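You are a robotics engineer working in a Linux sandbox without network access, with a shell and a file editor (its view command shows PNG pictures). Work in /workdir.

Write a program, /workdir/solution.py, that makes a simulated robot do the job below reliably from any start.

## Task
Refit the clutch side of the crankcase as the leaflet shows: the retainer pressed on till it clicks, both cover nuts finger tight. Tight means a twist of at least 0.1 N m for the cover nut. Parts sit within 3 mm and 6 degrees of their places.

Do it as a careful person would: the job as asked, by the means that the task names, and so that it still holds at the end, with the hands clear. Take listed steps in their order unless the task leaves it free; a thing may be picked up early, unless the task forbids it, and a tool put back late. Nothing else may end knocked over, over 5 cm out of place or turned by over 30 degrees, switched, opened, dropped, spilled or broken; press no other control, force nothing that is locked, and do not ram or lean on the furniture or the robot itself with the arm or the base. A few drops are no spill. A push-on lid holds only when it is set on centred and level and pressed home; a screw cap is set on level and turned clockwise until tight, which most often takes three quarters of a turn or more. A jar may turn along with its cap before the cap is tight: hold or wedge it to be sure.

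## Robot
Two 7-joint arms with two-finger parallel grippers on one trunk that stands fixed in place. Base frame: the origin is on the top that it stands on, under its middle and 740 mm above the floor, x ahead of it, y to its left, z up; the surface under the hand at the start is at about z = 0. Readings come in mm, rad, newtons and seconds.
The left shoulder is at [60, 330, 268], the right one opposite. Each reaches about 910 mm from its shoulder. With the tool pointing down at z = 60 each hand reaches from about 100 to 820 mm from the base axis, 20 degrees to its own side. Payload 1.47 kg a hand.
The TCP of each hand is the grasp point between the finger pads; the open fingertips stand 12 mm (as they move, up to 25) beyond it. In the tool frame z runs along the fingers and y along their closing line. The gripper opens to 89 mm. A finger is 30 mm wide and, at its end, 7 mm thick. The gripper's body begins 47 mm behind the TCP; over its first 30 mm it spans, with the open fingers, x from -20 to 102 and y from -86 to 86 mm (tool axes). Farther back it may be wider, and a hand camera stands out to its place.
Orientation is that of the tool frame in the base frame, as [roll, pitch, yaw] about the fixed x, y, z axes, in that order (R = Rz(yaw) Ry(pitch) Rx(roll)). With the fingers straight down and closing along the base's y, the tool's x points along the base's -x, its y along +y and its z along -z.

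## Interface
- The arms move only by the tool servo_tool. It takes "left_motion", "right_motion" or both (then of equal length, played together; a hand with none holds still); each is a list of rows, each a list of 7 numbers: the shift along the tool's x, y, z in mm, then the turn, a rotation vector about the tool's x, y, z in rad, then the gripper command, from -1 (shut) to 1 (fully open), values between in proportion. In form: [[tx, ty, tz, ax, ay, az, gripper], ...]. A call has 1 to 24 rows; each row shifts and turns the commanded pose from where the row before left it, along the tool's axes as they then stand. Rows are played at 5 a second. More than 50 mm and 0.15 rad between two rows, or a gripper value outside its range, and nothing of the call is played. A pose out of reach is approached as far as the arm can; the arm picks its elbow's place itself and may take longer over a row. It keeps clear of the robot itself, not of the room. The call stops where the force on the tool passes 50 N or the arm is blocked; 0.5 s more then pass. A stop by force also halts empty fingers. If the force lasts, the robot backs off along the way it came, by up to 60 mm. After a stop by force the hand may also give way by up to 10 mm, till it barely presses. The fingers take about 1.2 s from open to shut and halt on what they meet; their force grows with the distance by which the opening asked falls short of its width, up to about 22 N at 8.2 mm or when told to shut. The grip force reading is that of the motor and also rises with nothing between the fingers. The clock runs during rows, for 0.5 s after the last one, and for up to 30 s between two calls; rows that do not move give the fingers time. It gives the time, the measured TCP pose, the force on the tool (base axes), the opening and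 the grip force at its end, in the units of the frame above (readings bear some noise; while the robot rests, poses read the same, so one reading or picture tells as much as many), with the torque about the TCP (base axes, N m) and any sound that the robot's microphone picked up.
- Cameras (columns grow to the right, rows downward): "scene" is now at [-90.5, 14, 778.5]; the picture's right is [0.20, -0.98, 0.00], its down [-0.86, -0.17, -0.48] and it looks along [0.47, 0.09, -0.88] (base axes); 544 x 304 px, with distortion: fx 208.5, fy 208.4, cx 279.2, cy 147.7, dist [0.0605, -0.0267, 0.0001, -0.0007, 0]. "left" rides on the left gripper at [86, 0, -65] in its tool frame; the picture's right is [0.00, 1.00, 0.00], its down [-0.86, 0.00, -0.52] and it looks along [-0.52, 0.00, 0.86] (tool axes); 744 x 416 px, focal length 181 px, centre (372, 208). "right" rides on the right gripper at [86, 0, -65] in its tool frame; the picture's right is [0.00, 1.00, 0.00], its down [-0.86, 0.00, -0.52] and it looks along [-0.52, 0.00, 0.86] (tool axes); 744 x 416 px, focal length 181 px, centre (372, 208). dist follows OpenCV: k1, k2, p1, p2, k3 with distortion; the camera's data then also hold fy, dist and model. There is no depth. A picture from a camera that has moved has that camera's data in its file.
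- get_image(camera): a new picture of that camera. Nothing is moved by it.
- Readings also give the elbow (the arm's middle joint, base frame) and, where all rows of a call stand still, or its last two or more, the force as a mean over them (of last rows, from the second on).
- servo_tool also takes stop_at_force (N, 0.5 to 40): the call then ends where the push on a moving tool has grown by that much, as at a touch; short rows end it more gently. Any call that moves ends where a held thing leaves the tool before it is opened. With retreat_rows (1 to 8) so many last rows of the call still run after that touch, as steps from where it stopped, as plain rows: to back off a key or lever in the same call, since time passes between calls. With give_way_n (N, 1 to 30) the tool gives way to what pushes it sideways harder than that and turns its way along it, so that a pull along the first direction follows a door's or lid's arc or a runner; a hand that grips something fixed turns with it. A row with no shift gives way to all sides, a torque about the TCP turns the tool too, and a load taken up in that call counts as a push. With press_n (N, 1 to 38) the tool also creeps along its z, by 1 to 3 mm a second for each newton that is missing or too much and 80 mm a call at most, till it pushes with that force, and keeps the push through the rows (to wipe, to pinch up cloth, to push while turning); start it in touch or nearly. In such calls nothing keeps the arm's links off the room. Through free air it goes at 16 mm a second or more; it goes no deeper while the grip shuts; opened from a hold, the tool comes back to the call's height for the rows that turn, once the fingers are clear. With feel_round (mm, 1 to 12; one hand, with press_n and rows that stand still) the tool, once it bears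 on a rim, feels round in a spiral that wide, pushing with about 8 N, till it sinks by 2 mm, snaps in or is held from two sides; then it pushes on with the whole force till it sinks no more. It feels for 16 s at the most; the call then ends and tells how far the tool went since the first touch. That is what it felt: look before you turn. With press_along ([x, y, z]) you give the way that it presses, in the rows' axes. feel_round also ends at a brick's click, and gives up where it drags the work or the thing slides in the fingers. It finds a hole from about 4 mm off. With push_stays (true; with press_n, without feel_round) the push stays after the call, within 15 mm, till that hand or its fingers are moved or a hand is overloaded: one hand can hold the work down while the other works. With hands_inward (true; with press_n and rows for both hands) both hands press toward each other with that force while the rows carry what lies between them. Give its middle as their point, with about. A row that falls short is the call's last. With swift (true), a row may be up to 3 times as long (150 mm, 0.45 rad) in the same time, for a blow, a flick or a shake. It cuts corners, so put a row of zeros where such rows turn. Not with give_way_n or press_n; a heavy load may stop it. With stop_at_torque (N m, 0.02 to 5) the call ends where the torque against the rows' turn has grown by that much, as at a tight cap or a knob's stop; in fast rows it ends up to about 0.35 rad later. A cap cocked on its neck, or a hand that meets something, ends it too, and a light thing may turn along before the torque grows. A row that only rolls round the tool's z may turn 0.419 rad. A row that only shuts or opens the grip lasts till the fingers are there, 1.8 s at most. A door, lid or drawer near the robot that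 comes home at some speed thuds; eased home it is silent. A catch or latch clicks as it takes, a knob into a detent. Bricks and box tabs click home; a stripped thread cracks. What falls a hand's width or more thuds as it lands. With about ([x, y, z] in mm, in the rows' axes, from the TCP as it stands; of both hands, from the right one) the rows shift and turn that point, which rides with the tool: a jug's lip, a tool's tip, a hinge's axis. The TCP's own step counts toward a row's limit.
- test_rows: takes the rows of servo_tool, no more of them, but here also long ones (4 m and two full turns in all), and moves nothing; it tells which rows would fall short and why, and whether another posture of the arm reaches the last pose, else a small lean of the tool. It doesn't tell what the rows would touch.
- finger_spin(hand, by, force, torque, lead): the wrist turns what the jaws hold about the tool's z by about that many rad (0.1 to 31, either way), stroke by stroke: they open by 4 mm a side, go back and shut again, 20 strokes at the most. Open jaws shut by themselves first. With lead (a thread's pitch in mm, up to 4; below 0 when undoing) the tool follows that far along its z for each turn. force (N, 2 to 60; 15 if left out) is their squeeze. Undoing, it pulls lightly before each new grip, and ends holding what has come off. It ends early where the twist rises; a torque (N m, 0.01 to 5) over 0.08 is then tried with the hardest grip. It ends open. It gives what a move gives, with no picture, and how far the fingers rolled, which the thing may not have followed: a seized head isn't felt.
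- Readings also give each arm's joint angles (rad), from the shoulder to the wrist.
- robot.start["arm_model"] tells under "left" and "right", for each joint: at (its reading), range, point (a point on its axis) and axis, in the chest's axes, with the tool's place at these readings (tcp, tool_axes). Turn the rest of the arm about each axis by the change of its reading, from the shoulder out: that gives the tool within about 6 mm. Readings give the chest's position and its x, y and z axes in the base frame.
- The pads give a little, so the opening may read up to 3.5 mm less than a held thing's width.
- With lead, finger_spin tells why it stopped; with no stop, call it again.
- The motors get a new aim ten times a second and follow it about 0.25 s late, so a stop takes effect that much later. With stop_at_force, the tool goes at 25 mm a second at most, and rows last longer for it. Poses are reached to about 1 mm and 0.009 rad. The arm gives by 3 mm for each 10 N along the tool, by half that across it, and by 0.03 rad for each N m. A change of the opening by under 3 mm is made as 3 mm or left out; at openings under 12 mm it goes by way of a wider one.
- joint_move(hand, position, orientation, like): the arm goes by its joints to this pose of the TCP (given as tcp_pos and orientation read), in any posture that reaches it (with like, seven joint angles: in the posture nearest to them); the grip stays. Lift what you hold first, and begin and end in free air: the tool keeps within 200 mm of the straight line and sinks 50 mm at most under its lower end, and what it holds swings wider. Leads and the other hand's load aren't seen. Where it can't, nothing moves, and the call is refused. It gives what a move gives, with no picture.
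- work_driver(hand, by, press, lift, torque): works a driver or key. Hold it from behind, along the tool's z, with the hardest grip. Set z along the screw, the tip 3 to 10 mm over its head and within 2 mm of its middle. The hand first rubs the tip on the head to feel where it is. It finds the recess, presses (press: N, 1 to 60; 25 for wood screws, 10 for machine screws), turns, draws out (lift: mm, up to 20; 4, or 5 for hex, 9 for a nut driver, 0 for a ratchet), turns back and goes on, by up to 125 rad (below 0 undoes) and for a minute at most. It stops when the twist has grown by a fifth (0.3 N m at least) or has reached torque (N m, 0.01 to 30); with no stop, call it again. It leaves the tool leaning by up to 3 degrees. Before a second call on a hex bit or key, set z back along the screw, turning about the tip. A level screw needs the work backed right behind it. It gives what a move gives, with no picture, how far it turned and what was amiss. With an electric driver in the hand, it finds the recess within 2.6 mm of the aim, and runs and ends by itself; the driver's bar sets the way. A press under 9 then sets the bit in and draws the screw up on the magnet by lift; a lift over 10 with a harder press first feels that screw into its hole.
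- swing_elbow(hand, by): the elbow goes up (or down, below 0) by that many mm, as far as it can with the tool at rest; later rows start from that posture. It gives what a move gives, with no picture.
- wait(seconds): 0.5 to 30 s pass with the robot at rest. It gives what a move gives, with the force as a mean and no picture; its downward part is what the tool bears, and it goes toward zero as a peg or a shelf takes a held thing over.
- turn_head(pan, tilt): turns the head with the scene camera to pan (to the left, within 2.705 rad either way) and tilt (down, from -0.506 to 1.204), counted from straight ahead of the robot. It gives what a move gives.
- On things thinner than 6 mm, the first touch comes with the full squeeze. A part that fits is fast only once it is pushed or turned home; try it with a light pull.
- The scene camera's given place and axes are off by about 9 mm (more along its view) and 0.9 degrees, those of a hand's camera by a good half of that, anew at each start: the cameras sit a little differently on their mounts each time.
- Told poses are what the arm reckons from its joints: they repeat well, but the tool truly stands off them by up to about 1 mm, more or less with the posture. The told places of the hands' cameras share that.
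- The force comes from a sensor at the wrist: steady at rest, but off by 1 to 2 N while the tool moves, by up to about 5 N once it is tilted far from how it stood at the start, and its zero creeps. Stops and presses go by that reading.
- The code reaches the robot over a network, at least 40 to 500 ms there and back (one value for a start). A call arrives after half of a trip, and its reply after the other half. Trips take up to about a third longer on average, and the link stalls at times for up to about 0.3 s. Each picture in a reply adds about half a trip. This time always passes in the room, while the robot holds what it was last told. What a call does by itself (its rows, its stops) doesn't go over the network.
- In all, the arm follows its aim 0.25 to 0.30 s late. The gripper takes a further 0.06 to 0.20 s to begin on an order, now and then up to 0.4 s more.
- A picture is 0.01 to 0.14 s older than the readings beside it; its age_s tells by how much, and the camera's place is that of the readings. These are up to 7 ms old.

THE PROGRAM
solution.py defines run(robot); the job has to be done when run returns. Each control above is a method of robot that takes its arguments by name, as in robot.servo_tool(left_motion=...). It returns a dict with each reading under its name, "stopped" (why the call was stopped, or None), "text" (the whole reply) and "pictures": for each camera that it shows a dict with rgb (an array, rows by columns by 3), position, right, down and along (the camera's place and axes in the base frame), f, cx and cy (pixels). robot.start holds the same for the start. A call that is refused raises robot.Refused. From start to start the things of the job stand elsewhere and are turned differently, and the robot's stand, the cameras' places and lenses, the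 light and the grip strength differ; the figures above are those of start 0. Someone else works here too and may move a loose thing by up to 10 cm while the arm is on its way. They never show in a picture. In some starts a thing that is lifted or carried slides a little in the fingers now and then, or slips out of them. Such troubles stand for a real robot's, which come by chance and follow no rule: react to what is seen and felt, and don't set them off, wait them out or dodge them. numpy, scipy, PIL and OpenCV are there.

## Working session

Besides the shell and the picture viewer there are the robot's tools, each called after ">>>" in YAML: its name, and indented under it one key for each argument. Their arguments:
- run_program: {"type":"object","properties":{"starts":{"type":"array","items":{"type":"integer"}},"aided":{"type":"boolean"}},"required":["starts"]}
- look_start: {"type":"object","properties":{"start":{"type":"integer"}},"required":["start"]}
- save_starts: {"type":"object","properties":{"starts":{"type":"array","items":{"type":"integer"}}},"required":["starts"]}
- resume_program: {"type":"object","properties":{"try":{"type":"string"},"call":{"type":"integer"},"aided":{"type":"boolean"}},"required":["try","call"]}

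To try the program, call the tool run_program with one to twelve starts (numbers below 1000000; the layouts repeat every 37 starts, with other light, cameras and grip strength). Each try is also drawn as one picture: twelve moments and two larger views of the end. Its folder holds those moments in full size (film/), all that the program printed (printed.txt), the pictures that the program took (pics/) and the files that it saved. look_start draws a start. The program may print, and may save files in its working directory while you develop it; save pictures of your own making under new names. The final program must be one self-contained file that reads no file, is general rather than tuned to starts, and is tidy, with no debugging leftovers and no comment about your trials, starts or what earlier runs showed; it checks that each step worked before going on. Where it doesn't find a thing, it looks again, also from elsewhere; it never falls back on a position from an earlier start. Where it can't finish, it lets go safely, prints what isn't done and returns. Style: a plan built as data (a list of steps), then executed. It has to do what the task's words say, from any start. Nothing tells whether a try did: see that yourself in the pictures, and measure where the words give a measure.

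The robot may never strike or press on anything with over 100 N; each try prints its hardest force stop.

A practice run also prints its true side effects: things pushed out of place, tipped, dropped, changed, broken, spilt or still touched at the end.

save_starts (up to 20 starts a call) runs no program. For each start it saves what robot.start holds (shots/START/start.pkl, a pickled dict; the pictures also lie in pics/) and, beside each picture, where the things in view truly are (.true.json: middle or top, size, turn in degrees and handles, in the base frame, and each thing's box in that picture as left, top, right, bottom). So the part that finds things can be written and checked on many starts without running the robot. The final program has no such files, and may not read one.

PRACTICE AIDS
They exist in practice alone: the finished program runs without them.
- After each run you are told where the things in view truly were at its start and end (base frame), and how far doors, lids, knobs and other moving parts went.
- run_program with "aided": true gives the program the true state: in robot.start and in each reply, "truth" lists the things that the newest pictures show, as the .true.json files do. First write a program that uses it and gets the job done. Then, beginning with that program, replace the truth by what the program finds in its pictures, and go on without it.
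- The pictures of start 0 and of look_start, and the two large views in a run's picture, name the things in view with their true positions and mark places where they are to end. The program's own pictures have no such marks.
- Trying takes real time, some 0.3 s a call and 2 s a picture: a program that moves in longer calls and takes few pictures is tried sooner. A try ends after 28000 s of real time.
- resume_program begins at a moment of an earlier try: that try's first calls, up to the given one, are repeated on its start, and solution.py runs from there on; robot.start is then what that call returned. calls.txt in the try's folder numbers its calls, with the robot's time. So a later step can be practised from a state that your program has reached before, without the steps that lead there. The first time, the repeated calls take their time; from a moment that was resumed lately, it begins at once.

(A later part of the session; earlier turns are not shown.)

```bash
cd /workdir; cat dev/p10_job.py
```

```text
from p9_grip import *
#---
# ---------------------------------------------------------------- the job

@dataclass(eq=False)
class Step:
    name: str
    part: Part
    seat: tuple                              # where the part's foot belongs, on the crankcase
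    entry: float                             # the foot's height where it meets the shaft or stud
    finish: str                              # "slide", "click" or "screw"
    feeler: tuple                            # where (x), how far open and how high the fingers feel it
    engaged: float = 0.0                     # a height of the foot below which nothing can catch it
    drop: float = 0.0                        # how far above its seat it may be let go
    keyed: bool = False                      # whether it has to be turned like the part before it


PLAN = [
    Step("needle bearing on the shaft", BEARING, (0, 0, 66.3), 84.5, "slide", (0, 13, 81), 76),
    Step("clutch drum on the bearing", DRUM, (0, 0, 55), 71, "slide", (0, 32, 69), 65),
    Step("rim sprocket on the splines", SPROCKET, (0, 0, 69), 84.5, "slide", (0, 29, 78), 76.5, keyed=True),
    Step("retainer pressed on", RETAINER, (0, 0, 81), 84.5, "click", (0, 0, 91)),
    Step("side plate on the studs", PLATE, (90, 0, 70), 103, "slide", (90, 33, 72), 87, drop=9),
    Step("cover on the studs", COVER, (0, 0, 72), 103, "slide", (90, 24, 95), 84),
    Step("first cover nut tight", NUT, (STUDS[0], 0, 95), 103, "screw", (STUDS[0], 9, 107)),
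    Step("second cover nut tight", NUT, (STUDS[1], 0, 95), 103, "screw", (STUDS[1], 9, 107)),
]
MOST_TRIES = 8
THREAD_PITCH = 1.25
TWISTS = (0.15,) * 4 + (0.125,) * 4          # N m; the lesser is for a grip that slips at the greater


def step_before(step):
    return PLAN[PLAN.index(step) - 1] if step is not PLAN[0] else None


class Fitter:
    def __init__(self, robot, bench):
        self.robot, self.bench, self.room = robot, bench, bench.room
        self.fitted = {}                     # by step: the pose of its part
        self.tries = dict.fromkeys(PLAN, 0)
        self.failed = []                     # tool poses at which a grip came to nothing
        self.shoved = []                     # a step for each time that its part was shoved
        self.doubted = None                  # a step whose part may have been disturbed since
        self.rejected = None                 # a step whose part has failed its check
        self.stuck = None                    # a step whose part has withstood a pull

    @property
    def hand(self):
        return self.bench.hand

    # ------------------------------------------------------------ picking up and setting down

    def seats(self, step):
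        """All poses at which the step's part is at home."""
        case, period = self.bench.case, step.part.period
        if step.part is NUT or not period:
            period = np.pi / 12
        turn = heading(self.fitted[step_before(step)][:, 0]) - heading(case[:, 0]) if step.keyed else 0
        return np.array([case @ frame(step.seat, UP * (turn + yaw)) for yaw in np.arange(0, 6.28, period)])

    def seat_efforts(self, step, grips, slack=1):
        """For each grip and each seat, how hard it is to set the part there."""
        tools = (self.seats(step)[None] @ grips[:, None]).reshape(-1, 4, 4)
        efforts = self.room.without(step).effort(self.hand, tools, [step.part.width + 9], -step.drop - slack)
        return efforts.reshape(len(grips), -1)

    def can_reach(self, tool, above, opening=None, then=()):
        route = self.room.route(self.hand, shifted(tool, above * UP), opening)
        return route is not None and self.hand.can_follow(route, tool, *then)

    def grips(self, step, pose, direct):
        """The grips that keep clear of everything, the best first."""
        hand, room, part = self.hand, self.room.without(step), step.part
        flat = lies_flat(part, pose, self.bench.ground)
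        grips, widths, spares, costs = pinches_on(part) if flat else grips_on(part, pose)
        tools = pose @ grips
        direct = direct & (widths == part.width) & (part.oblong or (tilt_of(pose) < LEVEL) & (grips[:, 2, 2] < -0.999))
        costs += hand.strain(tools)
        for failed in self.failed:
            costs += 1.5 * (norm(tools[:, :3, 3] - failed[:3, 3]) < 25) * (tools[:, :3, 1] @ failed[:3, 1]) ** 8
        order = np.argsort(costs + DETOUR * ~direct)[:np.isfinite(costs).sum()]
        for first in range(0, len(order), 1200):
            batch = order[first:first + 1200]
            efforts = np.full((len(batch), 2), np.inf)
            for width in np.unique(widths[batch]):
                same = widths[batch] == width
                for narrow in (0, 1):
                    openings = width + 2, width + JAW_PLAY / (1 + narrow)
                    efforts[same, narrow] = room.effort(hand, tools[batch[same]], openings, -3 if flat else 1.2) + narrow
            total, later = costs[batch] + efforts.min(1), np.full(len(batch), np.inf)
            hopeful = [k for k in np.argsort(total) if direct[batch[k]] and np.isfinite(total[k])][:300]
            if hopeful:
                later[hopeful] = self.seat_efforts(step, grips[batch[hopeful]]).min(1)
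            total += np.where(np.isfinite(later), later, DETOUR + later.min(initial=DETOUR))
            for k in unlike(tools[batch], total, 10):
                best = batch[k]
                opening = widths[best] + JAW_PLAY / (1 + efforts[k].argmin())
                log("  grip?", "cost %.2f" % total[k], "leans", np.ravel(Load(part, inverse(grips[best]), widths[best]).leans()), "tool", self.bench.say(tools[best]), "held", inverse(grips[best])[:3, 3], "open", opening, "later %.1f" % later[k])  #dbg
                yield Grip(inverse(grips[best]), widths[best], opening, spares[best], flat, later[k] < np.inf)

    def choose_grip(self, step, pose, direct):
        """The best grip that the arm can get to, if there is any."""
        grips = self.grips(step, pose, direct)
        return next((grip for grip in grips if self.can_reach(pose @ inverse(grip.held), 35, grip.opening)), None)

    def fetch(self, step, pose):
        """Has the other hand bring a part into the open, if it can get at it."""
        bench = self.bench
        if norm((pose[:3, 3] - bench.helper.shoulder)[:2]) > 760:
            return False
        bench.work_with(bench.helper, pose[:3, 3])
        if grip := self.choose_grip(step, pose, False):
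            self.take_hold(step, pose, [], grip)
            self.lift_off(step)
            self.set_down(step)
        moved = grip is not None or self.shove(step, pose)
        bench.work_with(bench.worker)
        return moved

    def shove(self, step, pose):
        """Slides a cornered part with the shut fingertips to where there is room to grip it."""
        hand, room, part = self.hand, self.room.without(step), step.part
        push_first = (tilt_of(pose) > LEVEL) != self.shoved.count(step) % 2
        shifts = shoves_for(part, pose, room, self.bench.worker.shoulder)
        for strokes, shift in product((pushes, drags) if push_first else (drags, pushes), shifts):
            stages, costs = strokes(part, pose, shift, room)
            costs = costs.copy()
            for stage in stages:
                open_yet = np.isfinite(costs)
                costs[open_yet] += room.effort(hand, stage[open_yet], [0], 0) * 3 / len(stages)
            middle = carry(pose, part.middle) + shift
            end = part.resting(np.r_[middle[:2], room.height(middle)], UP * heading(pose[:, 0]))
            log("  shove?", strokes.__name__, shift @ self.bench.case[:3, :3], np.isfinite(costs).sum())  #dbg
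            if not np.isfinite(costs).any() or not next(self.grips(step, end, False), None):
                continue
            for k in unlike(stages[0], costs, 6):
                if self.can_reach(stages[0][k], 30, 0, then=[stages[-1][k]]):
                    log("  shove", strokes.__name__, self.bench.say(stages[0][k]), shift @ self.bench.case[:3, :3])  #dbg
                    self.room.travel(hand, shifted(stages[0][k], 30 * UP), 0, rest=4)
                    hand.sink(shifted(stages[0][k], -8 * UP), 2.5)
                    self.press(4, shifted(hand.pose, shift), stop_at_force=15)
                    hand.rise(30, step=8)
                    self.shoved.append(step)
                    self.bench.lay(step, end)
                    return True
        return False

    def turn_over(self, step, pose):
        """Turns the cover right side up if it has fallen on its back."""
        if step.part is not COVER or tilt_of(pose) < 2:
            return False
        hand, room, width, opening = self.hand, self.room.without(step), 57, 72
        ways = [(room.effort(hand, way, [opening], 0).mean(), way) for way in turnovers(pose)]
        for effort, way in sorted(ways, key=lambda way: way[0]):
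            log("  turn over?", effort)  #dbg
            if np.isfinite(effort) and self.can_reach(way[0], 35, opening, then=way[::-5][::-1]):
                self.take_hold(step, pose, [], Grip(inverse(way[0]) @ pose, width, opening, 5, False, False))
                self.bench.lay(step, COVER.resting(carry(pose, COVER.middle) * (1, 1, 0), UP * heading(-pose[:, 0])))
                hand.load = None
                if not hand.play(way[1:], stop_at_force=12):
                    hand.sink(shifted(hand.pose, -hand.pose[2, 3] * UP), 2.5)
                log("  turned", hand.opening, hand.force, hand.reply["stopped"])  #dbg
                self.let_go(2 * JAW_PLAY)
                return True
        return False

    def seen_again(self, part, pose, shots):
        """The pose of a resting part, corrected by a new picture, and its likeness there.
        The helper, whose camera is not calibrated, goes by what the other camera saw."""
        if self.hand is self.bench.helper:
            return pose, 1.0
        shot = self.hand.look()
        if tilt_of(pose) < LEVEL:
            seen = refine(part.shape, pose, [shot], (2, 2, 0, 0, 0, 0.05 * bool(part.period)))
        else:
            seen = refine(part.shape, pose, shots + [shot], (2, 2, 2, 0.05, 0.05, 0.05))
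        log("  again", seen[:3, 3] - pose[:3, 3], round(likeness(part, seen, [shot]), 2))  #dbg
        return seen, likeness(part, seen, [shot])

    def take_hold(self, step, pose, shots, grip):
        hand, bench, part = self.hand, self.bench, step.part
        self.room.travel(hand, shifted(pose @ inverse(grip.held), 35 * UP), grip.opening, rest=2)
        pose, score = self.seen_again(part, pose, shots)
        if score < 0.3 * SURE:
            raise Mishap("it is no longer where it was")
        tool = pose @ inverse(grip.held)
        self.failed.append(tool)
        free = hand.sink(shifted(tool, 22 * UP), 4, 5) and hand.sink(shifted(tool, 8 * UP), 4, 5) and hand.sink(tool)
        if not free:
            log("  touched", hand.pose[2, 3] - tool[2, 3], hand.force, "spare", grip.spare)  #dbg
            hand.rise(max(tip_reach(grip.width) - tip_reach(grip.opening), 0) + 0.4)
            if hand.pose[2, 3] - tool[2, 3] > grip.spare + 1:
                raise Mishap("something is in the fingers' way")
        if grip.scrapes:
            self.press(6)
        hand.set_opening(0)
        log("  shut", hand.opening, hand.pose[:3, 3] - tool[:3, 3], hand.force)  #dbg
        if not part.width - 3.5 - 2 * grip.scrapes < hand.opening < grip.width + 3.5:
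            hand.set_opening(grip.opening)
            raise Mishap("the fingers missed it")
        self.failed.pop()
        across = hand.pose[:3, 1]
        pose = shifted(pose, across * ((hand.pose @ grip.held - pose)[:3, 3] @ across))
        pose = self.seen_again(part, pose, shots)[0]
        hand.load = Load(part, inverse(hand.pose) @ pose, min(hand.opening, part.width))
        log("  held", hand.load.held[:3, 3])  #dbg
        bench.lay(step, None)

    def lift_off(self, step):
        pose = self.hand.pose @ self.hand.load.held
        if not self.hand.rise(25, step=5, stop_at_force=15):
            self.bench.lay(step, pose)
            self.let_go()
            self.stuck = step
            raise Mishap("it does not come free")

    def set_down(self, step):
        """Sets the held part down level, on a bare spot where it is easy to grip."""
        hand, room, view, load = self.hand, self.room, self.bench.view, self.hand.load
        case = self.bench.case
        bare = ndimage.binary_closing(view.green, np.ones((3, 3))) & (room.height(view.points) == 0)
        clear = ndimage.distance_transform_edt(bare) * CELL
        spots = view.points[::14, ::14][clear[::14, ::14] > 30]
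        shoulder = self.bench.worker.shoulder
        out = (spots - shoulder)[:, :2]
        tools, costs = [], []
        for yaw, (lean, tilt) in product(np.arange(12) * np.pi / 6, load.leans()):
            tool = pointing_down((0, 0, 0), yaw, lean)
            part = load.part.resting(np.zeros(3), (tool @ load.held)[:3, :3])
            tools.append(shifted(np.tile(part @ inverse(load.held), (len(spots), 1, 1)), spots))
            cells = (spots[:, None] + carry(part, load.part.hull) - view.points[0, 0]) @ case[:3, :2] / CELL
            gap = ndimage.map_coordinates(clear, np.moveaxis(cells, -1, 0), order=0).min(1)
            turn = wrap(heading(part[:, 0]) - np.arctan2(out[:, 1], out[:, 0])
                        - heading(case[:, 0]) + heading(case[:3, 3] - shoulder))
            costs.append(np.maximum(45 - gap, 0) / 10 + 9 * (gap < 4) + np.abs(norm(out) - 420) / 200
                         + norm(spots - hand.pose[:3, 3]) / 400 + norm(spots - case[:3, 3]) / 300
                         + load.part.oblong * np.abs(turn) + 15 * tilt)
        tools = np.concatenate(tools)
        costs = np.concatenate(costs) + room.effort(hand, shifted(tools, 20 * UP), [FULL_OPENING], 0)
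        for k in unlike(tools, costs, 15):
            if self.can_reach(tools[k], 25):
                break
        else:
            raise Mishap("there is no place to set it down")
        room.travel(hand, shifted(tools[k], 25 * UP))
        hand.sink(shifted(tools[k], -4 * UP), 2.5)
        log("  set down", self.bench.say(hand.pose @ load.held), hand.reply["stopped"])  #dbg
        self.bench.lay(step, hand.pose @ load.held)
        self.let_go(JAW_PLAY)

    def let_go(self, play=9.0):
        self.hand.load = None
        self.hand.set_opening(self.hand.opening + play)
        self.hand.rise(30, step=8)

    # ------------------------------------------------------------ fitting

    def foot(self):
        return (self.hand.pose @ self.hand.load.held)[2, 3]

    def lower(self, height, aim=None):
        """Lowers the held part, in line with a tool pose, until its foot is this high. Tells whether it touched."""
        aim = self.hand.pose if aim is None else aim
        free = self.hand.sink(shifted(aim, UP * (height - (aim @ self.hand.load.held)[2, 3])))
        log("  lowered", self.bench.say(self.hand.pose @ self.hand.load.held), not free)  #dbg
        return not free

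    def press(self, force, end=None, **options):
        """Presses straight down, perhaps on the way to another pose. Tells whether something clicked."""
        way = [] if end is None else [self.hand.pose] * 2 + straight(self.hand.pose, end, 4)
        self.hand.play(way, rest=3, press_n=force, press_along=[float(x) for x in -self.hand.pose[2, :3]], **options)
        log("  press", force, options, self.bench.say(self.hand.pose @ (self.hand.load.held if self.hand.load else np.eye(4))), self.hand.reply["stopped"], [x for x in self.hand.reply["text"].split("\n") if "heard" in x or "went" in x])  #dbg
        return "snap" in self.hand.reply["text"] or "click" in self.hand.reply["text"]

    def line_up(self, step):
        """Brings the held part right over its seat. Gives the tool's pose for the seat."""
        hand, load, part = self.hand, self.hand.load, step.part
        above, grip, seats = step.entry - step.seat[2] + 10, inverse(load.held), self.seats(step)
        for k in unlike(seats, self.seat_efforts(step, grip[None], slack=4)[0], 8):
            if self.can_reach(seats[k] @ grip, above):
                break
        else:
            raise Mishap("the seat is out of reach with this grip")
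        self.room.travel(hand, shifted(seats[k] @ grip, above * UP), rest=2)
        shot = hand.look()
        carried = hand.pose @ load.held
        seen = as_carried(part, carried, shot)
        case = refine(CASE, self.bench.case, [shot], (1, 1, 0, 0, 0, 0.003))
        log("  hover", "slid", (inverse(hand.pose) @ seen - load.held)[:3, 3], np.degrees(rotvec(seen @ inverse(carried))), round(likeness(part, seen, [shot]), 2), "case", (case - self.bench.case)[:3, 3], round(agreement(CASE, case, [shot])[0], 2), "open", hand.opening)  #dbg
        slid = norm(seen[:3, 3] - carried[:3, 3]) > 2.5 and not part.oblong
        if slid or likeness(part, seen, [shot]) < (0.4 if part.oblong else 0.13) * (1 - 0.13 * self.tries[step]):
            raise Mishap("it has shifted in the fingers")
        load.held = inverse(hand.pose) @ seen
        aim = case @ inverse(self.bench.case) @ seats[k] @ inverse(load.held)
        hand.sink(shifted(aim, (above - 7) * UP), 4, 5)
        return aim

    def slide(self, step, aim):
        """Lowers the part over its shaft or studs, and feels for the way in where it catches."""
        self.lower(step.seat[2] - 1, aim)
        for force, width, height in ((8, 3, step.seat[2] + step.drop + 3), (10, 4, step.engaged), (12, 5, step.engaged)):
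            if self.foot() > height:
                self.press(force, feel_round=width)
                self.lower(step.seat[2] - 1)
        if self.foot() > step.engaged:
            raise Mishap("it does not go on")
        self.let_go()

    def click(self, step, aim):
        self.lower(step.seat[2], aim)
        if not (self.press(16) or self.press(18, feel_round=3) or self.press(22, feel_round=4)):
            raise Mishap("no click was heard")
        self.let_go()

    def spin(self, way, **options):
        """Turns the nut in the fingers, clockwise if way is 1. Gives the reason if it ended early."""
        hand = self.hand
        hand.note(self.robot.finger_spin(hand=hand.name, by=31 * way, force=20, lead=THREAD_PITCH * way, **options))
        log("  spin", options, self.bench.say(hand.pose), hand.reply["stopped"], [x for x in hand.reply["text"].split("\n") if "rolled" in x or "heard" in x], hand.opening, hand.joints[6])  #dbg
        return hand.reply["stopped"]

    def screw(self, step, aim):
        """Runs the nut down until it has withstood the twist twice in a row."""
        if self.foot() > step.entry and not self.lower(step.entry - 4.5, aim):
            raise Mishap("it does not meet the stud")
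        self.hand.load, proofs = None, 0
        for twist in TWISTS:
            reason = self.spin(1, torque=TWISTS[-1] if proofs else twist)
            proofs = proofs + 1 if reason and "torque asked for" in reason else 0
            if proofs == 2 or reason and not proofs:
                break
        self.let_go(6)
        if not proofs:
            raise Mishap("it did not come tight")

    def unscrew(self, step):
        hand, load = self.hand, self.hand.load
        self.bench.lay(step, hand.pose @ load.held)
        hand.load = None
        for _ in range(5):
            if self.spin(-1) or hand.opening < NUT.width + 3:
                break
        if abs(hand.opening - NUT.width) > 3:
            self.let_go(6)
            raise Mishap("it does not come off the stud")
        hand.load = load
        self.bench.lay(step, None)

    def check(self, step):
        """Looks at the fitted part and feels how high it stands."""
        hand, bench, part = self.hand, self.bench, step.part
        x, opening, top = step.feeler
        seat = self.seats(step)[0]
        self.fitted.pop(step, None)
        bench.lay(step, seat)
        yaws = heading(bench.case[:, 0]) + np.arange(0, 6.28, np.pi if part.oblong else np.pi / 6)
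        tools = np.array([pointing_down(carry(bench.case, (x, 0, top + tip_reach(opening))), yaw) for yaw in yaws])
        tool = tools[np.argmin(hand.strain(tools) + norm(tools[:, :3, 0] - hand.pose[:3, 0]) / 4)]
        self.room.travel(hand, shifted(tool, UP * (112 - top)), 60, rest=2)
        shot = hand.look()
        pose = refine(part.shape, spun(part, seat, [shot]), [shot], (1, 1, 0, 0, 0, 0.05))
        score = likeness(part, pose, [shot])
        hand.set_opening(opening)
        if hand.sink(shifted(tool, 5 * UP), 4, 5):
            hand.sink(shifted(tool, -4 * UP), 1)
        proud = hand.pose[2, 3] - tool[2, 3]
        log("  check", bench.say(pose), round(score, 2), "proud %.1f" % proud, hand.opening)  #dbg
        hand.rise(115 - top, step=10)
        if score < 0.12 or not -3 < proud < 2 or bench.is_bare_pad(part, pose, [shot]):
            self.rejected = step
            raise Mishap(f"the {part.name} does not sit right")
        self.fitted[step] = frame(seat[:3, 3], pose[:3, :3])
        bench.lay(step, None)
        bench.fix(step, part.shape, self.fitted[step], part.shape)

    def is_home(self, step, pose):
        """Whether a part that was found on the crankcase needs no more than a check."""
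        seats = self.seats(step)
        near = norm(seats[0, :3, 3] - pose[:3, 3]) < 3 and np.abs(seats - pose)[:, :3, :3].max((1, 2)).min() < 0.14
        return near and (step.finish == "slide" or step.finish == "click" and self.stuck is step)

    def pick_up(self, step, trust):
        """Takes a part for the step, setting it down and gripping it anew until it is held squarely.
        With `trust`, a part that is found at home or on its stud stays there. Tells whether it was lifted."""
        for _ in range(6):
            pose, shots = self.bench.locate(step)
            off_seat = norm((pose[:3, 3] - carry(self.bench.case, step.seat))[:2])
            at_seat = pose[2, 3] > 50 and off_seat < 15 + step.part.size[1] / 2
            on_stud = step.finish == "screw" and at_seat and off_seat < 3 and tilt_of(pose) < 0.25
            if tilt_of(pose) < LEVEL or on_stud:
                pose = frame(pose[:3, 3], UP * heading(pose[:, 0]))
            if trust and self.is_home(step, pose):
                return False
            if self.doubted and not at_seat:
                doubted, self.doubted = self.doubted, None
                self.check(doubted)
                continue
            grip = self.choose_grip(step, pose, on_stud or not at_seat)
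            if grip is None or sum(norm(tool[:3, 3] - pose[:3, 3]) < 60 for tool in self.failed) > 2:
                self.failed.clear()
                cramped = norm((pose[:3, 3] - self.hand.shoulder)[:2]) < 160
                means = (self.fetch, self.shove) if cramped else (self.shove, self.fetch)
                if not at_seat and any(move(step, pose) for move in (self.turn_over, *means)):
                    continue
            if grip is None:
                raise Mishap("no grip on it is in reach")
            self.take_hold(step, pose, shots, grip)
            if on_stud and trust and grip.direct:
                return False
            if on_stud:
                self.unscrew(step)
            self.lift_off(step)
            if grip.direct:
                return True
            self.set_down(step)
        raise Mishap("it could not be gripped squarely")

    def fit(self, step):
        self.bench.work_with(self.bench.worker)
        if self.hand.wound_up():
            self.regroup()
        lifted = self.pick_up(step, trust=self.rejected is not step)
        if self.hand.load:
            self.rejected = None
            aim = self.line_up(step) if lifted else self.hand.pose
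            self.doubted = step_before(step)
            self.bench.loose[step] = self.seats(step)[0]
            getattr(self, step.finish)(step, aim)
        self.check(step)
        self.doubted = None

    def regroup(self):
        self.room.regroup(self.hand, heading(self.bench.case[:3, 3] - self.hand.shoulder))

    def free_hand(self, step, afresh):
        """After a mishap: sets down what is still held, or notes where it fell, and backs off.
        With `afresh`, the arm goes back to its plainest posture."""
        hand = self.hand
        for ease in (lambda: self.lift_off(step), self.regroup, self.regroup):
            if hand.load and hand.holds() and not self.attempt(step, ease):
                self.attempt(step, lambda: self.set_down(step))
        if hand.load and not hand.holds():
            pose = hand.pose @ hand.load.held
            middle = carry(pose, step.part.middle)
            self.bench.lay(step, step.part.resting(np.r_[middle[:2], self.bench.ground.height(middle)], pose[:3, :3]))
            hand.load = None
        elif hand.load:
            load, hand.load = hand.load, None
            hand.sink(shifted(hand.pose, -hand.pose[2, 3] * UP), 2.5)
            self.bench.lay(step, hand.pose @ load.held)
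            self.let_go()
        hand.rise(30, step=10)
        if afresh:
            self.attempt(step, self.regroup)

    def attempt(self, step, action):
        """Carries out an action for the step. Gives the trouble that ended it, if there was any."""
        try:
            action()
        except (Mishap, self.robot.Refused) as trouble:
            print(f"{step.name}: {trouble}")
            return trouble
        return None

    def work_through(self, plan):
        """Fits the parts in their order, each with a few tries. Gives the steps that are not done."""
        while waiting := [step for step in plan if step not in self.fitted]:
            step = waiting[0]
            if self.tries[step] >= MOST_TRIES:
                break
            self.tries[step] += 1
            log("STEP", step.name, round(self.hand.reply["time"]))  #dbg
            if trouble := self.attempt(step, lambda: self.fit(step)):
                self.attempt(step, lambda: self.free_hand(step, afresh=self.tries[step] > 1))
                self.tries[step] += 3 * isinstance(trouble, Lost)
        self.hand.rise(100)
        return waiting


def unlike(poses, costs, most):
    """The indices of the cheapest poses, passing over those that are much like an earlier one."""
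    costs = costs.copy()
    for _ in range(most):
        if not np.isfinite(costs).any():
            return
        k = costs.argmin()
        yield k
        gaps = np.abs(poses - poses[k])
        costs[(gaps[:, :3, :3].max((1, 2)) < 0.2) & (gaps[:, :3, 3].max(1) < 80)] = np.inf


def run(robot):
    bench = Bench(robot)
    try:
        bench.get_to_know(robot, PLAN)
    except (Mishap, robot.Refused) as trouble:
        print(f"Nothing is fitted: {trouble}")
        return
    waiting = Fitter(robot, bench).work_through(PLAN)
    log("END", round(bench.hand.reply["time"]), "mem", __import__("resource").getrusage(0).ru_maxrss // 1024, "cpu", round(__import__("time").process_time()))  #dbg
    print("Not done: " + "; ".join(step.name for step in waiting) if waiting else "All is fitted and checked.")
```

```bash
cd /workdir; mkdir -p tmp/dev_backup6; cp dev/*.py tmp/dev_backup6/; cat dev/p1_geom.py dev/p2_shapes.py
```

```text
from dataclasses import dataclass
from functools import lru_cache
from itertools import product
from typing import Callable

import cv2
import numpy as np
from scipy import ndimage, optimize
from scipy.spatial.transform import Rotation

UP = np.array([0.0, 0.0, 1.0])


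# ---------------------------------------------------------------- poses (4 x 4, mm)

def frame(at=(0, 0, 0), turn=(0, 0, 0)):
    """The pose with its origin at `at`, turned by a rotation vector or matrix."""
    pose = np.eye(4)
    turn = np.asarray(turn, float)
    pose[:3, :3] = turn if turn.ndim == 2 else cv2.Rodrigues(turn)[0]
    pose[:3, 3] = at
    return pose


def inverse(pose):
    return frame(-pose[:3, :3].T @ pose[:3, 3], pose[:3, :3].T)


def carry(pose, points):
    return np.asarray(points, float) @ pose[:3, :3].T + pose[:3, 3]


def nudged(pose, step):
    """The pose shifted by step[:3] and turned about its origin by step[3:], in the outer axes."""
    return frame(pose[:3, 3] + step[:3], frame(turn=step[3:6])[:3, :3] @ pose[:3, :3])


def shifted(pose, by):
    pose = pose.copy()
    pose[..., :3, 3] += by
    return pose


def rotvec(matrix):
    return Rotation.from_matrix(matrix[:3, :3]).as_rotvec()


def heading(vector):
    return float(np.arctan2(vector[1], vector[0]))


def tilt_of(pose):
    return float(np.arccos(np.clip(pose[2, 2], -1, 1)))


def wrap(angle, period=2 * np.pi):
    return (angle + period / 2) % period - period / 2


def norm(vector):
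    return np.linalg.norm(vector, axis=-1)


def polygon(radius, sides, at=(0, 0), phase=0.0):
    angle = phase + np.arange(sides) * 2 * np.pi / sides
    return np.c_[np.cos(angle), np.sin(angle)] * radius + at


def rectangle(x0, x1, y0, y1):
    return np.array([(x1, y0), (x1, y1), (x0, y1), (x0, y0)], float)


def mirrored(half):
    """A counter-clockwise outline from its corners at y > 0, given by falling x."""
    return np.array(list(half) + [(x, -y) for x, y in reversed(half)], float)


# ---------------------------------------------------------------- shapes

class Shape:
    """The edges that a camera sees of a thing, and the convex solids that hide them."""

    def __init__(self, pitch):
        self.pitch = pitch
        self.edges = np.zeros((0, 7))        # point, tangent, shade
        self.flanks = np.zeros((0, 4))       # point on a round solid's axis, radius
        self.solids = []                     # outline, foot, top
        self._faces = None

    def _add(self, points, tangents, z, dark):
        rows = np.zeros((len(points), 7))
        rows[:, :2], rows[:, 2], rows[:, 3:5], rows[:, 6] = points, z, tangents, dark
        self.edges = np.vstack([self.edges, rows])
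        return self

    def line(self, a, b, z, dark=0, gap=0.0):
        a, b = np.asarray(a, float), np.asarray(b, float)
        length = norm(b - a)
        if length <= 2 * gap:
            return self
        count = max(1, round((length - 2 * gap) / self.pitch))
        along = gap + (np.arange(count) + 0.5) / count * (length - 2 * gap)
        return self._add(a + np.outer(along, b - a) / length, (b - a) / length, z, dark)

    def outline(self, corners, z, dark=0, gap=0.0):
        for a, b in zip(corners, np.roll(corners, -1, axis=0)):
            self.line(a, b, z, dark, gap)
        return self

    def circle(self, radius, z, at=(0, 0), dark=0, count=None, arc=(0, 2 * np.pi)):
        count = count or max(8, round((arc[1] - arc[0]) * radius / self.pitch))
        angle = arc[0] + (np.arange(count) + 0.5) / count * (arc[1] - arc[0])
        out = np.c_[np.cos(angle), np.sin(angle)]
        return self._add(out * radius + at, out[:, ::-1] * (-1, 1), z, dark)

    def post(self, at, foot, top):
        count = round((top - foot) / self.pitch)
        heights = foot + (np.arange(count) + 0.5) / count * (top - foot)
        self.edges = np.vstack([self.edges, [(*at, z, 0, 0, 1, 0) for z in heights]])
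        return self

    def block(self, corners, foot, top):
        self.solids.append((np.asarray(corners, float), foot, top))
        return self

    def rod(self, radius, foot, top, at=(0, 0), flanks=True, solid=True):
        count = round((top - foot) / self.pitch) if flanks else 0
        rows = [(*at, foot + (k + 0.5) / count * (top - foot), radius) for k in range(count)]
        self.flanks = np.vstack([self.flanks, np.reshape(rows, (-1, 4))])
        return self.block(polygon(radius, 16, at), foot, top) if solid else self

    def faces(self):
        """Per solid: the outward normals of its faces, and their distances from the origin."""
        if self._faces is None:
            most = max(len(corners) for corners, _, _ in self.solids) + 2
            self._faces = np.zeros((len(self.solids), most, 4))
            for faces, (corners, foot, top) in zip(self._faces, self.solids):
                side = np.roll(corners, -1, axis=0) - corners
                out = side[:, ::-1] * (1, -1) / norm(side)[:, None]
                faces[:] = (0, 0, 1, top)
                faces[:len(out) + 1] = np.r_[np.c_[out, 0 * out[:, 0], (out * corners).sum(1)], [(0, 0, -1, -foot)]]
        return self._faces[..., :3], self._faces[..., 3]

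    def hides(self, points, eye, skin=0.3):
        """Which of the points a solid hides from the eye; all in the shape's frame."""
        out, limit = self.faces()
        heights = out @ points.T
        rate = (out @ eye)[..., None] - heights
        when = (limit[..., None] - skin - heights) / np.where(np.abs(rate) < 1e-9, 1e-9, rate)
        return (np.where(rate <= -1e-9, when, 0).max(1) < np.where(rate > -1e-9, when, 1).min(1)).any(0)

    def seen_from(self, eye):
        """The edges that show from the eye, with the flanks of the round solids."""
        rows = [self.edges]
        toward = eye[:2] - self.flanks[:, :2]
        across = np.c_[-toward[:, 1], toward[:, 0]] / (norm(toward)[:, None] + 1e-9)
        steep = norm(toward) < 0.2 * np.abs(eye[2] - self.flanks[:, 2])
        for side in (1, -1):
            flank = np.zeros((len(toward), 7))
            flank[:, :3], flank[:, 5] = self.flanks[:, :3], 1
            flank[:, :2] += side * across * self.flanks[:, 3:]
            rows.append(flank[~steep])
        rows = np.vstack(rows)
        return rows[self.shows(rows, eye)]

    def shows(self, rows, eye):
        side_in_view = np.cross(eye - rows[:, :3], rows[:, 3:6])[:, 2] > 0
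        return ~self.hides(rows[:, :3], eye) & ~(side_in_view & (np.abs(rows[:, 6]) == 2))

    def corners(self):
        return np.vstack([np.c_[corners, np.full(len(corners), z)]
                          for corners, foot, top in self.solids for z in (foot, top)])
from p1_geom import *
#---
# Shades of an edge: the outline's inside is DARK or LIGHT against its outside. Twice that
# marks an edge that shows only against the background, not against its own side face.
DARK, LIGHT = 1, -1
STUDS = (70.0, 110.0)
BASE_PLATE = mirrored([(180, 70), (-90, 70)])
DECK = mirrored([(145, 36), (36.5, 55.7), (-43, 55.7), (-65.8, 30.8)])
PAD = mirrored([(137.9, 23.6), (48.4, 30.5)])
LEDGE = mirrored([(-49.9, 28.9), (-64.2, 28.9)])
SLOT = rectangle(57.2, 94.9, 12.1, 15.3)
BOLTS = [(x, y) for x in (-78, 168) for y in (-58, 58)]
COVER_OUTLINE = np.array([(135, -20.1), (135, 20.1), (25.2, 44.2), (-63.1, 50.2),
                          (-63.1, -23.9), (-37.1, -48), (15, -48)])
SIDE_PLATE = mirrored([(44.9, 20), (-43, 28)])
PAGE, PAGE_LEAN = rectangle(-210, 210, 0, 297), np.radians(60)


def crankcase():
    """Origin on the bench under the crankshaft, x toward the studs."""
    shape = Shape(3.5)
    shape.block(BASE_PLATE, 1, 7).outline(BASE_PLATE, 7, 2 * DARK, 2).outline(BASE_PLATE, 1, DARK, 2)
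    shape.block(DECK, 7, 50.7).outline(DECK, 50.7, 2 * LIGHT, 10)
    shape.block(PAD, 51, 69.3).outline(PAD, 69.3, gap=6)
    shape.block(LEDGE, 51, 70.8).outline(LEDGE, 70.8, gap=2)
    shape.outline(SLOT, 70.1, DARK, 0.5)
    for at in BOLTS:
        shape.circle(8.1, 9.2, at, LIGHT, 14)
    for at in ((-45, -42), (-45, 44), (42, -44), (42, 45)):
        shape.circle(3.3, 54.8, at, DARK, 12)
    for start in np.arange(3) * 2 * np.pi / 3:
        shape.circle(26.8, 63.2, dark=DARK, count=14, arc=(start + 0.25, start + 1.84))
        shape.circle(16.7, 63.6, dark=DARK, count=7, arc=(start + 0.4, start + 1.7))
    shape.rod(26.7, 51, 63.2, flanks=False).rod(5.9, 66, 79).rod(3.8, 79, 84.2, flanks=False)
    for x in STUDS:
        shape.rod(3.6, 72, 84, (x, 0)).rod(3.9, 87, 102.5, (x, 0))
    return shape


def crankcase_bulk():
    """All of the crankcase that a finger could meet."""
    shape = Shape(1).block(BASE_PLATE, 0, 8).block((DECK - (40, 0)) * (1.01, 1.04) + (40, 0), 8, 52)
    shape.block(PAD, 52, 70).block(LEDGE, 52, 72).block(rectangle(79, 104, -61, -40), 15, 43)
    for at in BOLTS:
        shape.rod(8, 8, 14, at, False)
    for x in STUDS:
        shape.rod(4, 70, 103, (x, 0), False)
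    return shape.rod(27, 52, 63, flanks=False).rod(12, 52, 66, flanks=False).rod(6, 66, 85, flanks=False)


def leaflet_bulk():
    """Origin under the middle of the page's lower edge, y toward the back."""
    shape = Shape(1)
    for front in np.arange(0, 150, 6.0):
        shape.block(rectangle(-211, 211, front - 2, 195), 0, min(8 + (front + 6) * np.tan(PAGE_LEAN), 266))
    return shape


def needle_bearing():
    shape = Shape(1.4).rod(7.6, 0, 13.9)
    return shape.circle(7.85, 13.8, dark=LIGHT).circle(6.1, 13.8, dark=DARK).circle(7.8, 0).circle(5.95, 0)


def clutch_drum():
    shape = Shape(2.0).rod(29.9, 0, 13.8).circle(28.9, 13.8).circle(29.9, 0, dark=DARK)
    shape.rod(10.3, 13.8, 25, flanks=False).circle(8.2, 25, dark=DARK, count=30)
    for angle in np.arange(6) * np.pi / 3:
        spline = carry(frame(turn=UP * angle), [(10.9, -0.8, 0), (12.7, -0.8, 0), (12.7, 0.8, 0), (10.9, 0.8, 0)])
        shape.circle(10.4, 25, dark=LIGHT, count=4, arc=(angle + 0.25, angle + 0.8))
        for a, b in zip(spline[:-1, :2], spline[1:, :2]):
            shape.line(a, b, 25, LIGHT)
    return shape


def rim_sprocket():
    shape = Shape(1.6).rod(18, 0, 8.8, solid=False).circle(18, 8.3, dark=2 * DARK).circle(18, 1, dark=DARK)
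    for angle in np.arange(6) * np.pi / 3:
        turn = frame(turn=UP * angle)[:2, :2].T
        bore = np.array([(13.3, -2.9), (13.3, 2.9), (11.7, 2.6), (8.1, 8.8), (9.2, 10.1)]) @ turn
        shape.block(np.array([(13.3, -2.9), (17.6, -3.8), (17.6, 3.8), (13.3, 2.9)]) @ turn, 0, 8.5)
        shape.block(np.array([(11.7, 2.6), (17.6, 3.8), (15.6, 9), (12.1, 13.3), (8.1, 8.8)]) @ turn, 0, 8.5)
        for a, b in zip(bore, bore[1:]):
            shape.line(b, a, 8.5, 2 * DARK).line(b, a, 0.2, DARK)
    return shape


def retainer():
    shape = Shape(1.6).rod(12.5, 0, 1.2, flanks=False).circle(12.5, 1.2).circle(4.2, 0, count=20)
    return shape.rod(7.4, 1.2, 9.6).circle(7.1, 9.6).circle(7.5, 1.2)


def side_plate():
    shape = Shape(2.5).block(SIDE_PLATE, 0, 2).outline(SIDE_PLATE, 2, gap=5)
    return shape.circle(4.2, 2, (-20, 0), count=14).circle(4.2, 2, (20, 0), count=14)


def sprocket_cover():
    """Origin under the middle of the boss."""
    shape = Shape(3.5).block(COVER_OUTLINE, 0, 22.5).outline(COVER_OUTLINE, 22.5, gap=5).outline(COVER_OUTLINE, 0, gap=5)
    shape.rod(25.1, 22.5, 33.4, flanks=False).circle(25.1, 33.4).circle(17.8, 34.6, dark=DARK)
    for x in STUDS:
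        shape.circle(4.25, 22.5, (x, 0), DARK, 14).circle(4.25, 0, (x, 0), count=14)
    return shape.outline(rectangle(55, 125, -13.3, 13.3), 0, gap=3)


def cover_nut():
    head = polygon(7.1, 6, phase=np.pi / 6)
    shape = Shape(1.2).rod(8.3, 0, 1.2, flanks=False).circle(8.3, 1.2, dark=LIGHT)
    for corner in head:
        shape.post(corner, 3, 10)
    shape.block(head, 1.2, 11.8).outline(head, 11.8, LIGHT, 0.6)
    return shape.circle(3.85, 11.8, dark=DARK).circle(3.85, 0).circle(8.3, 0, count=20)
```

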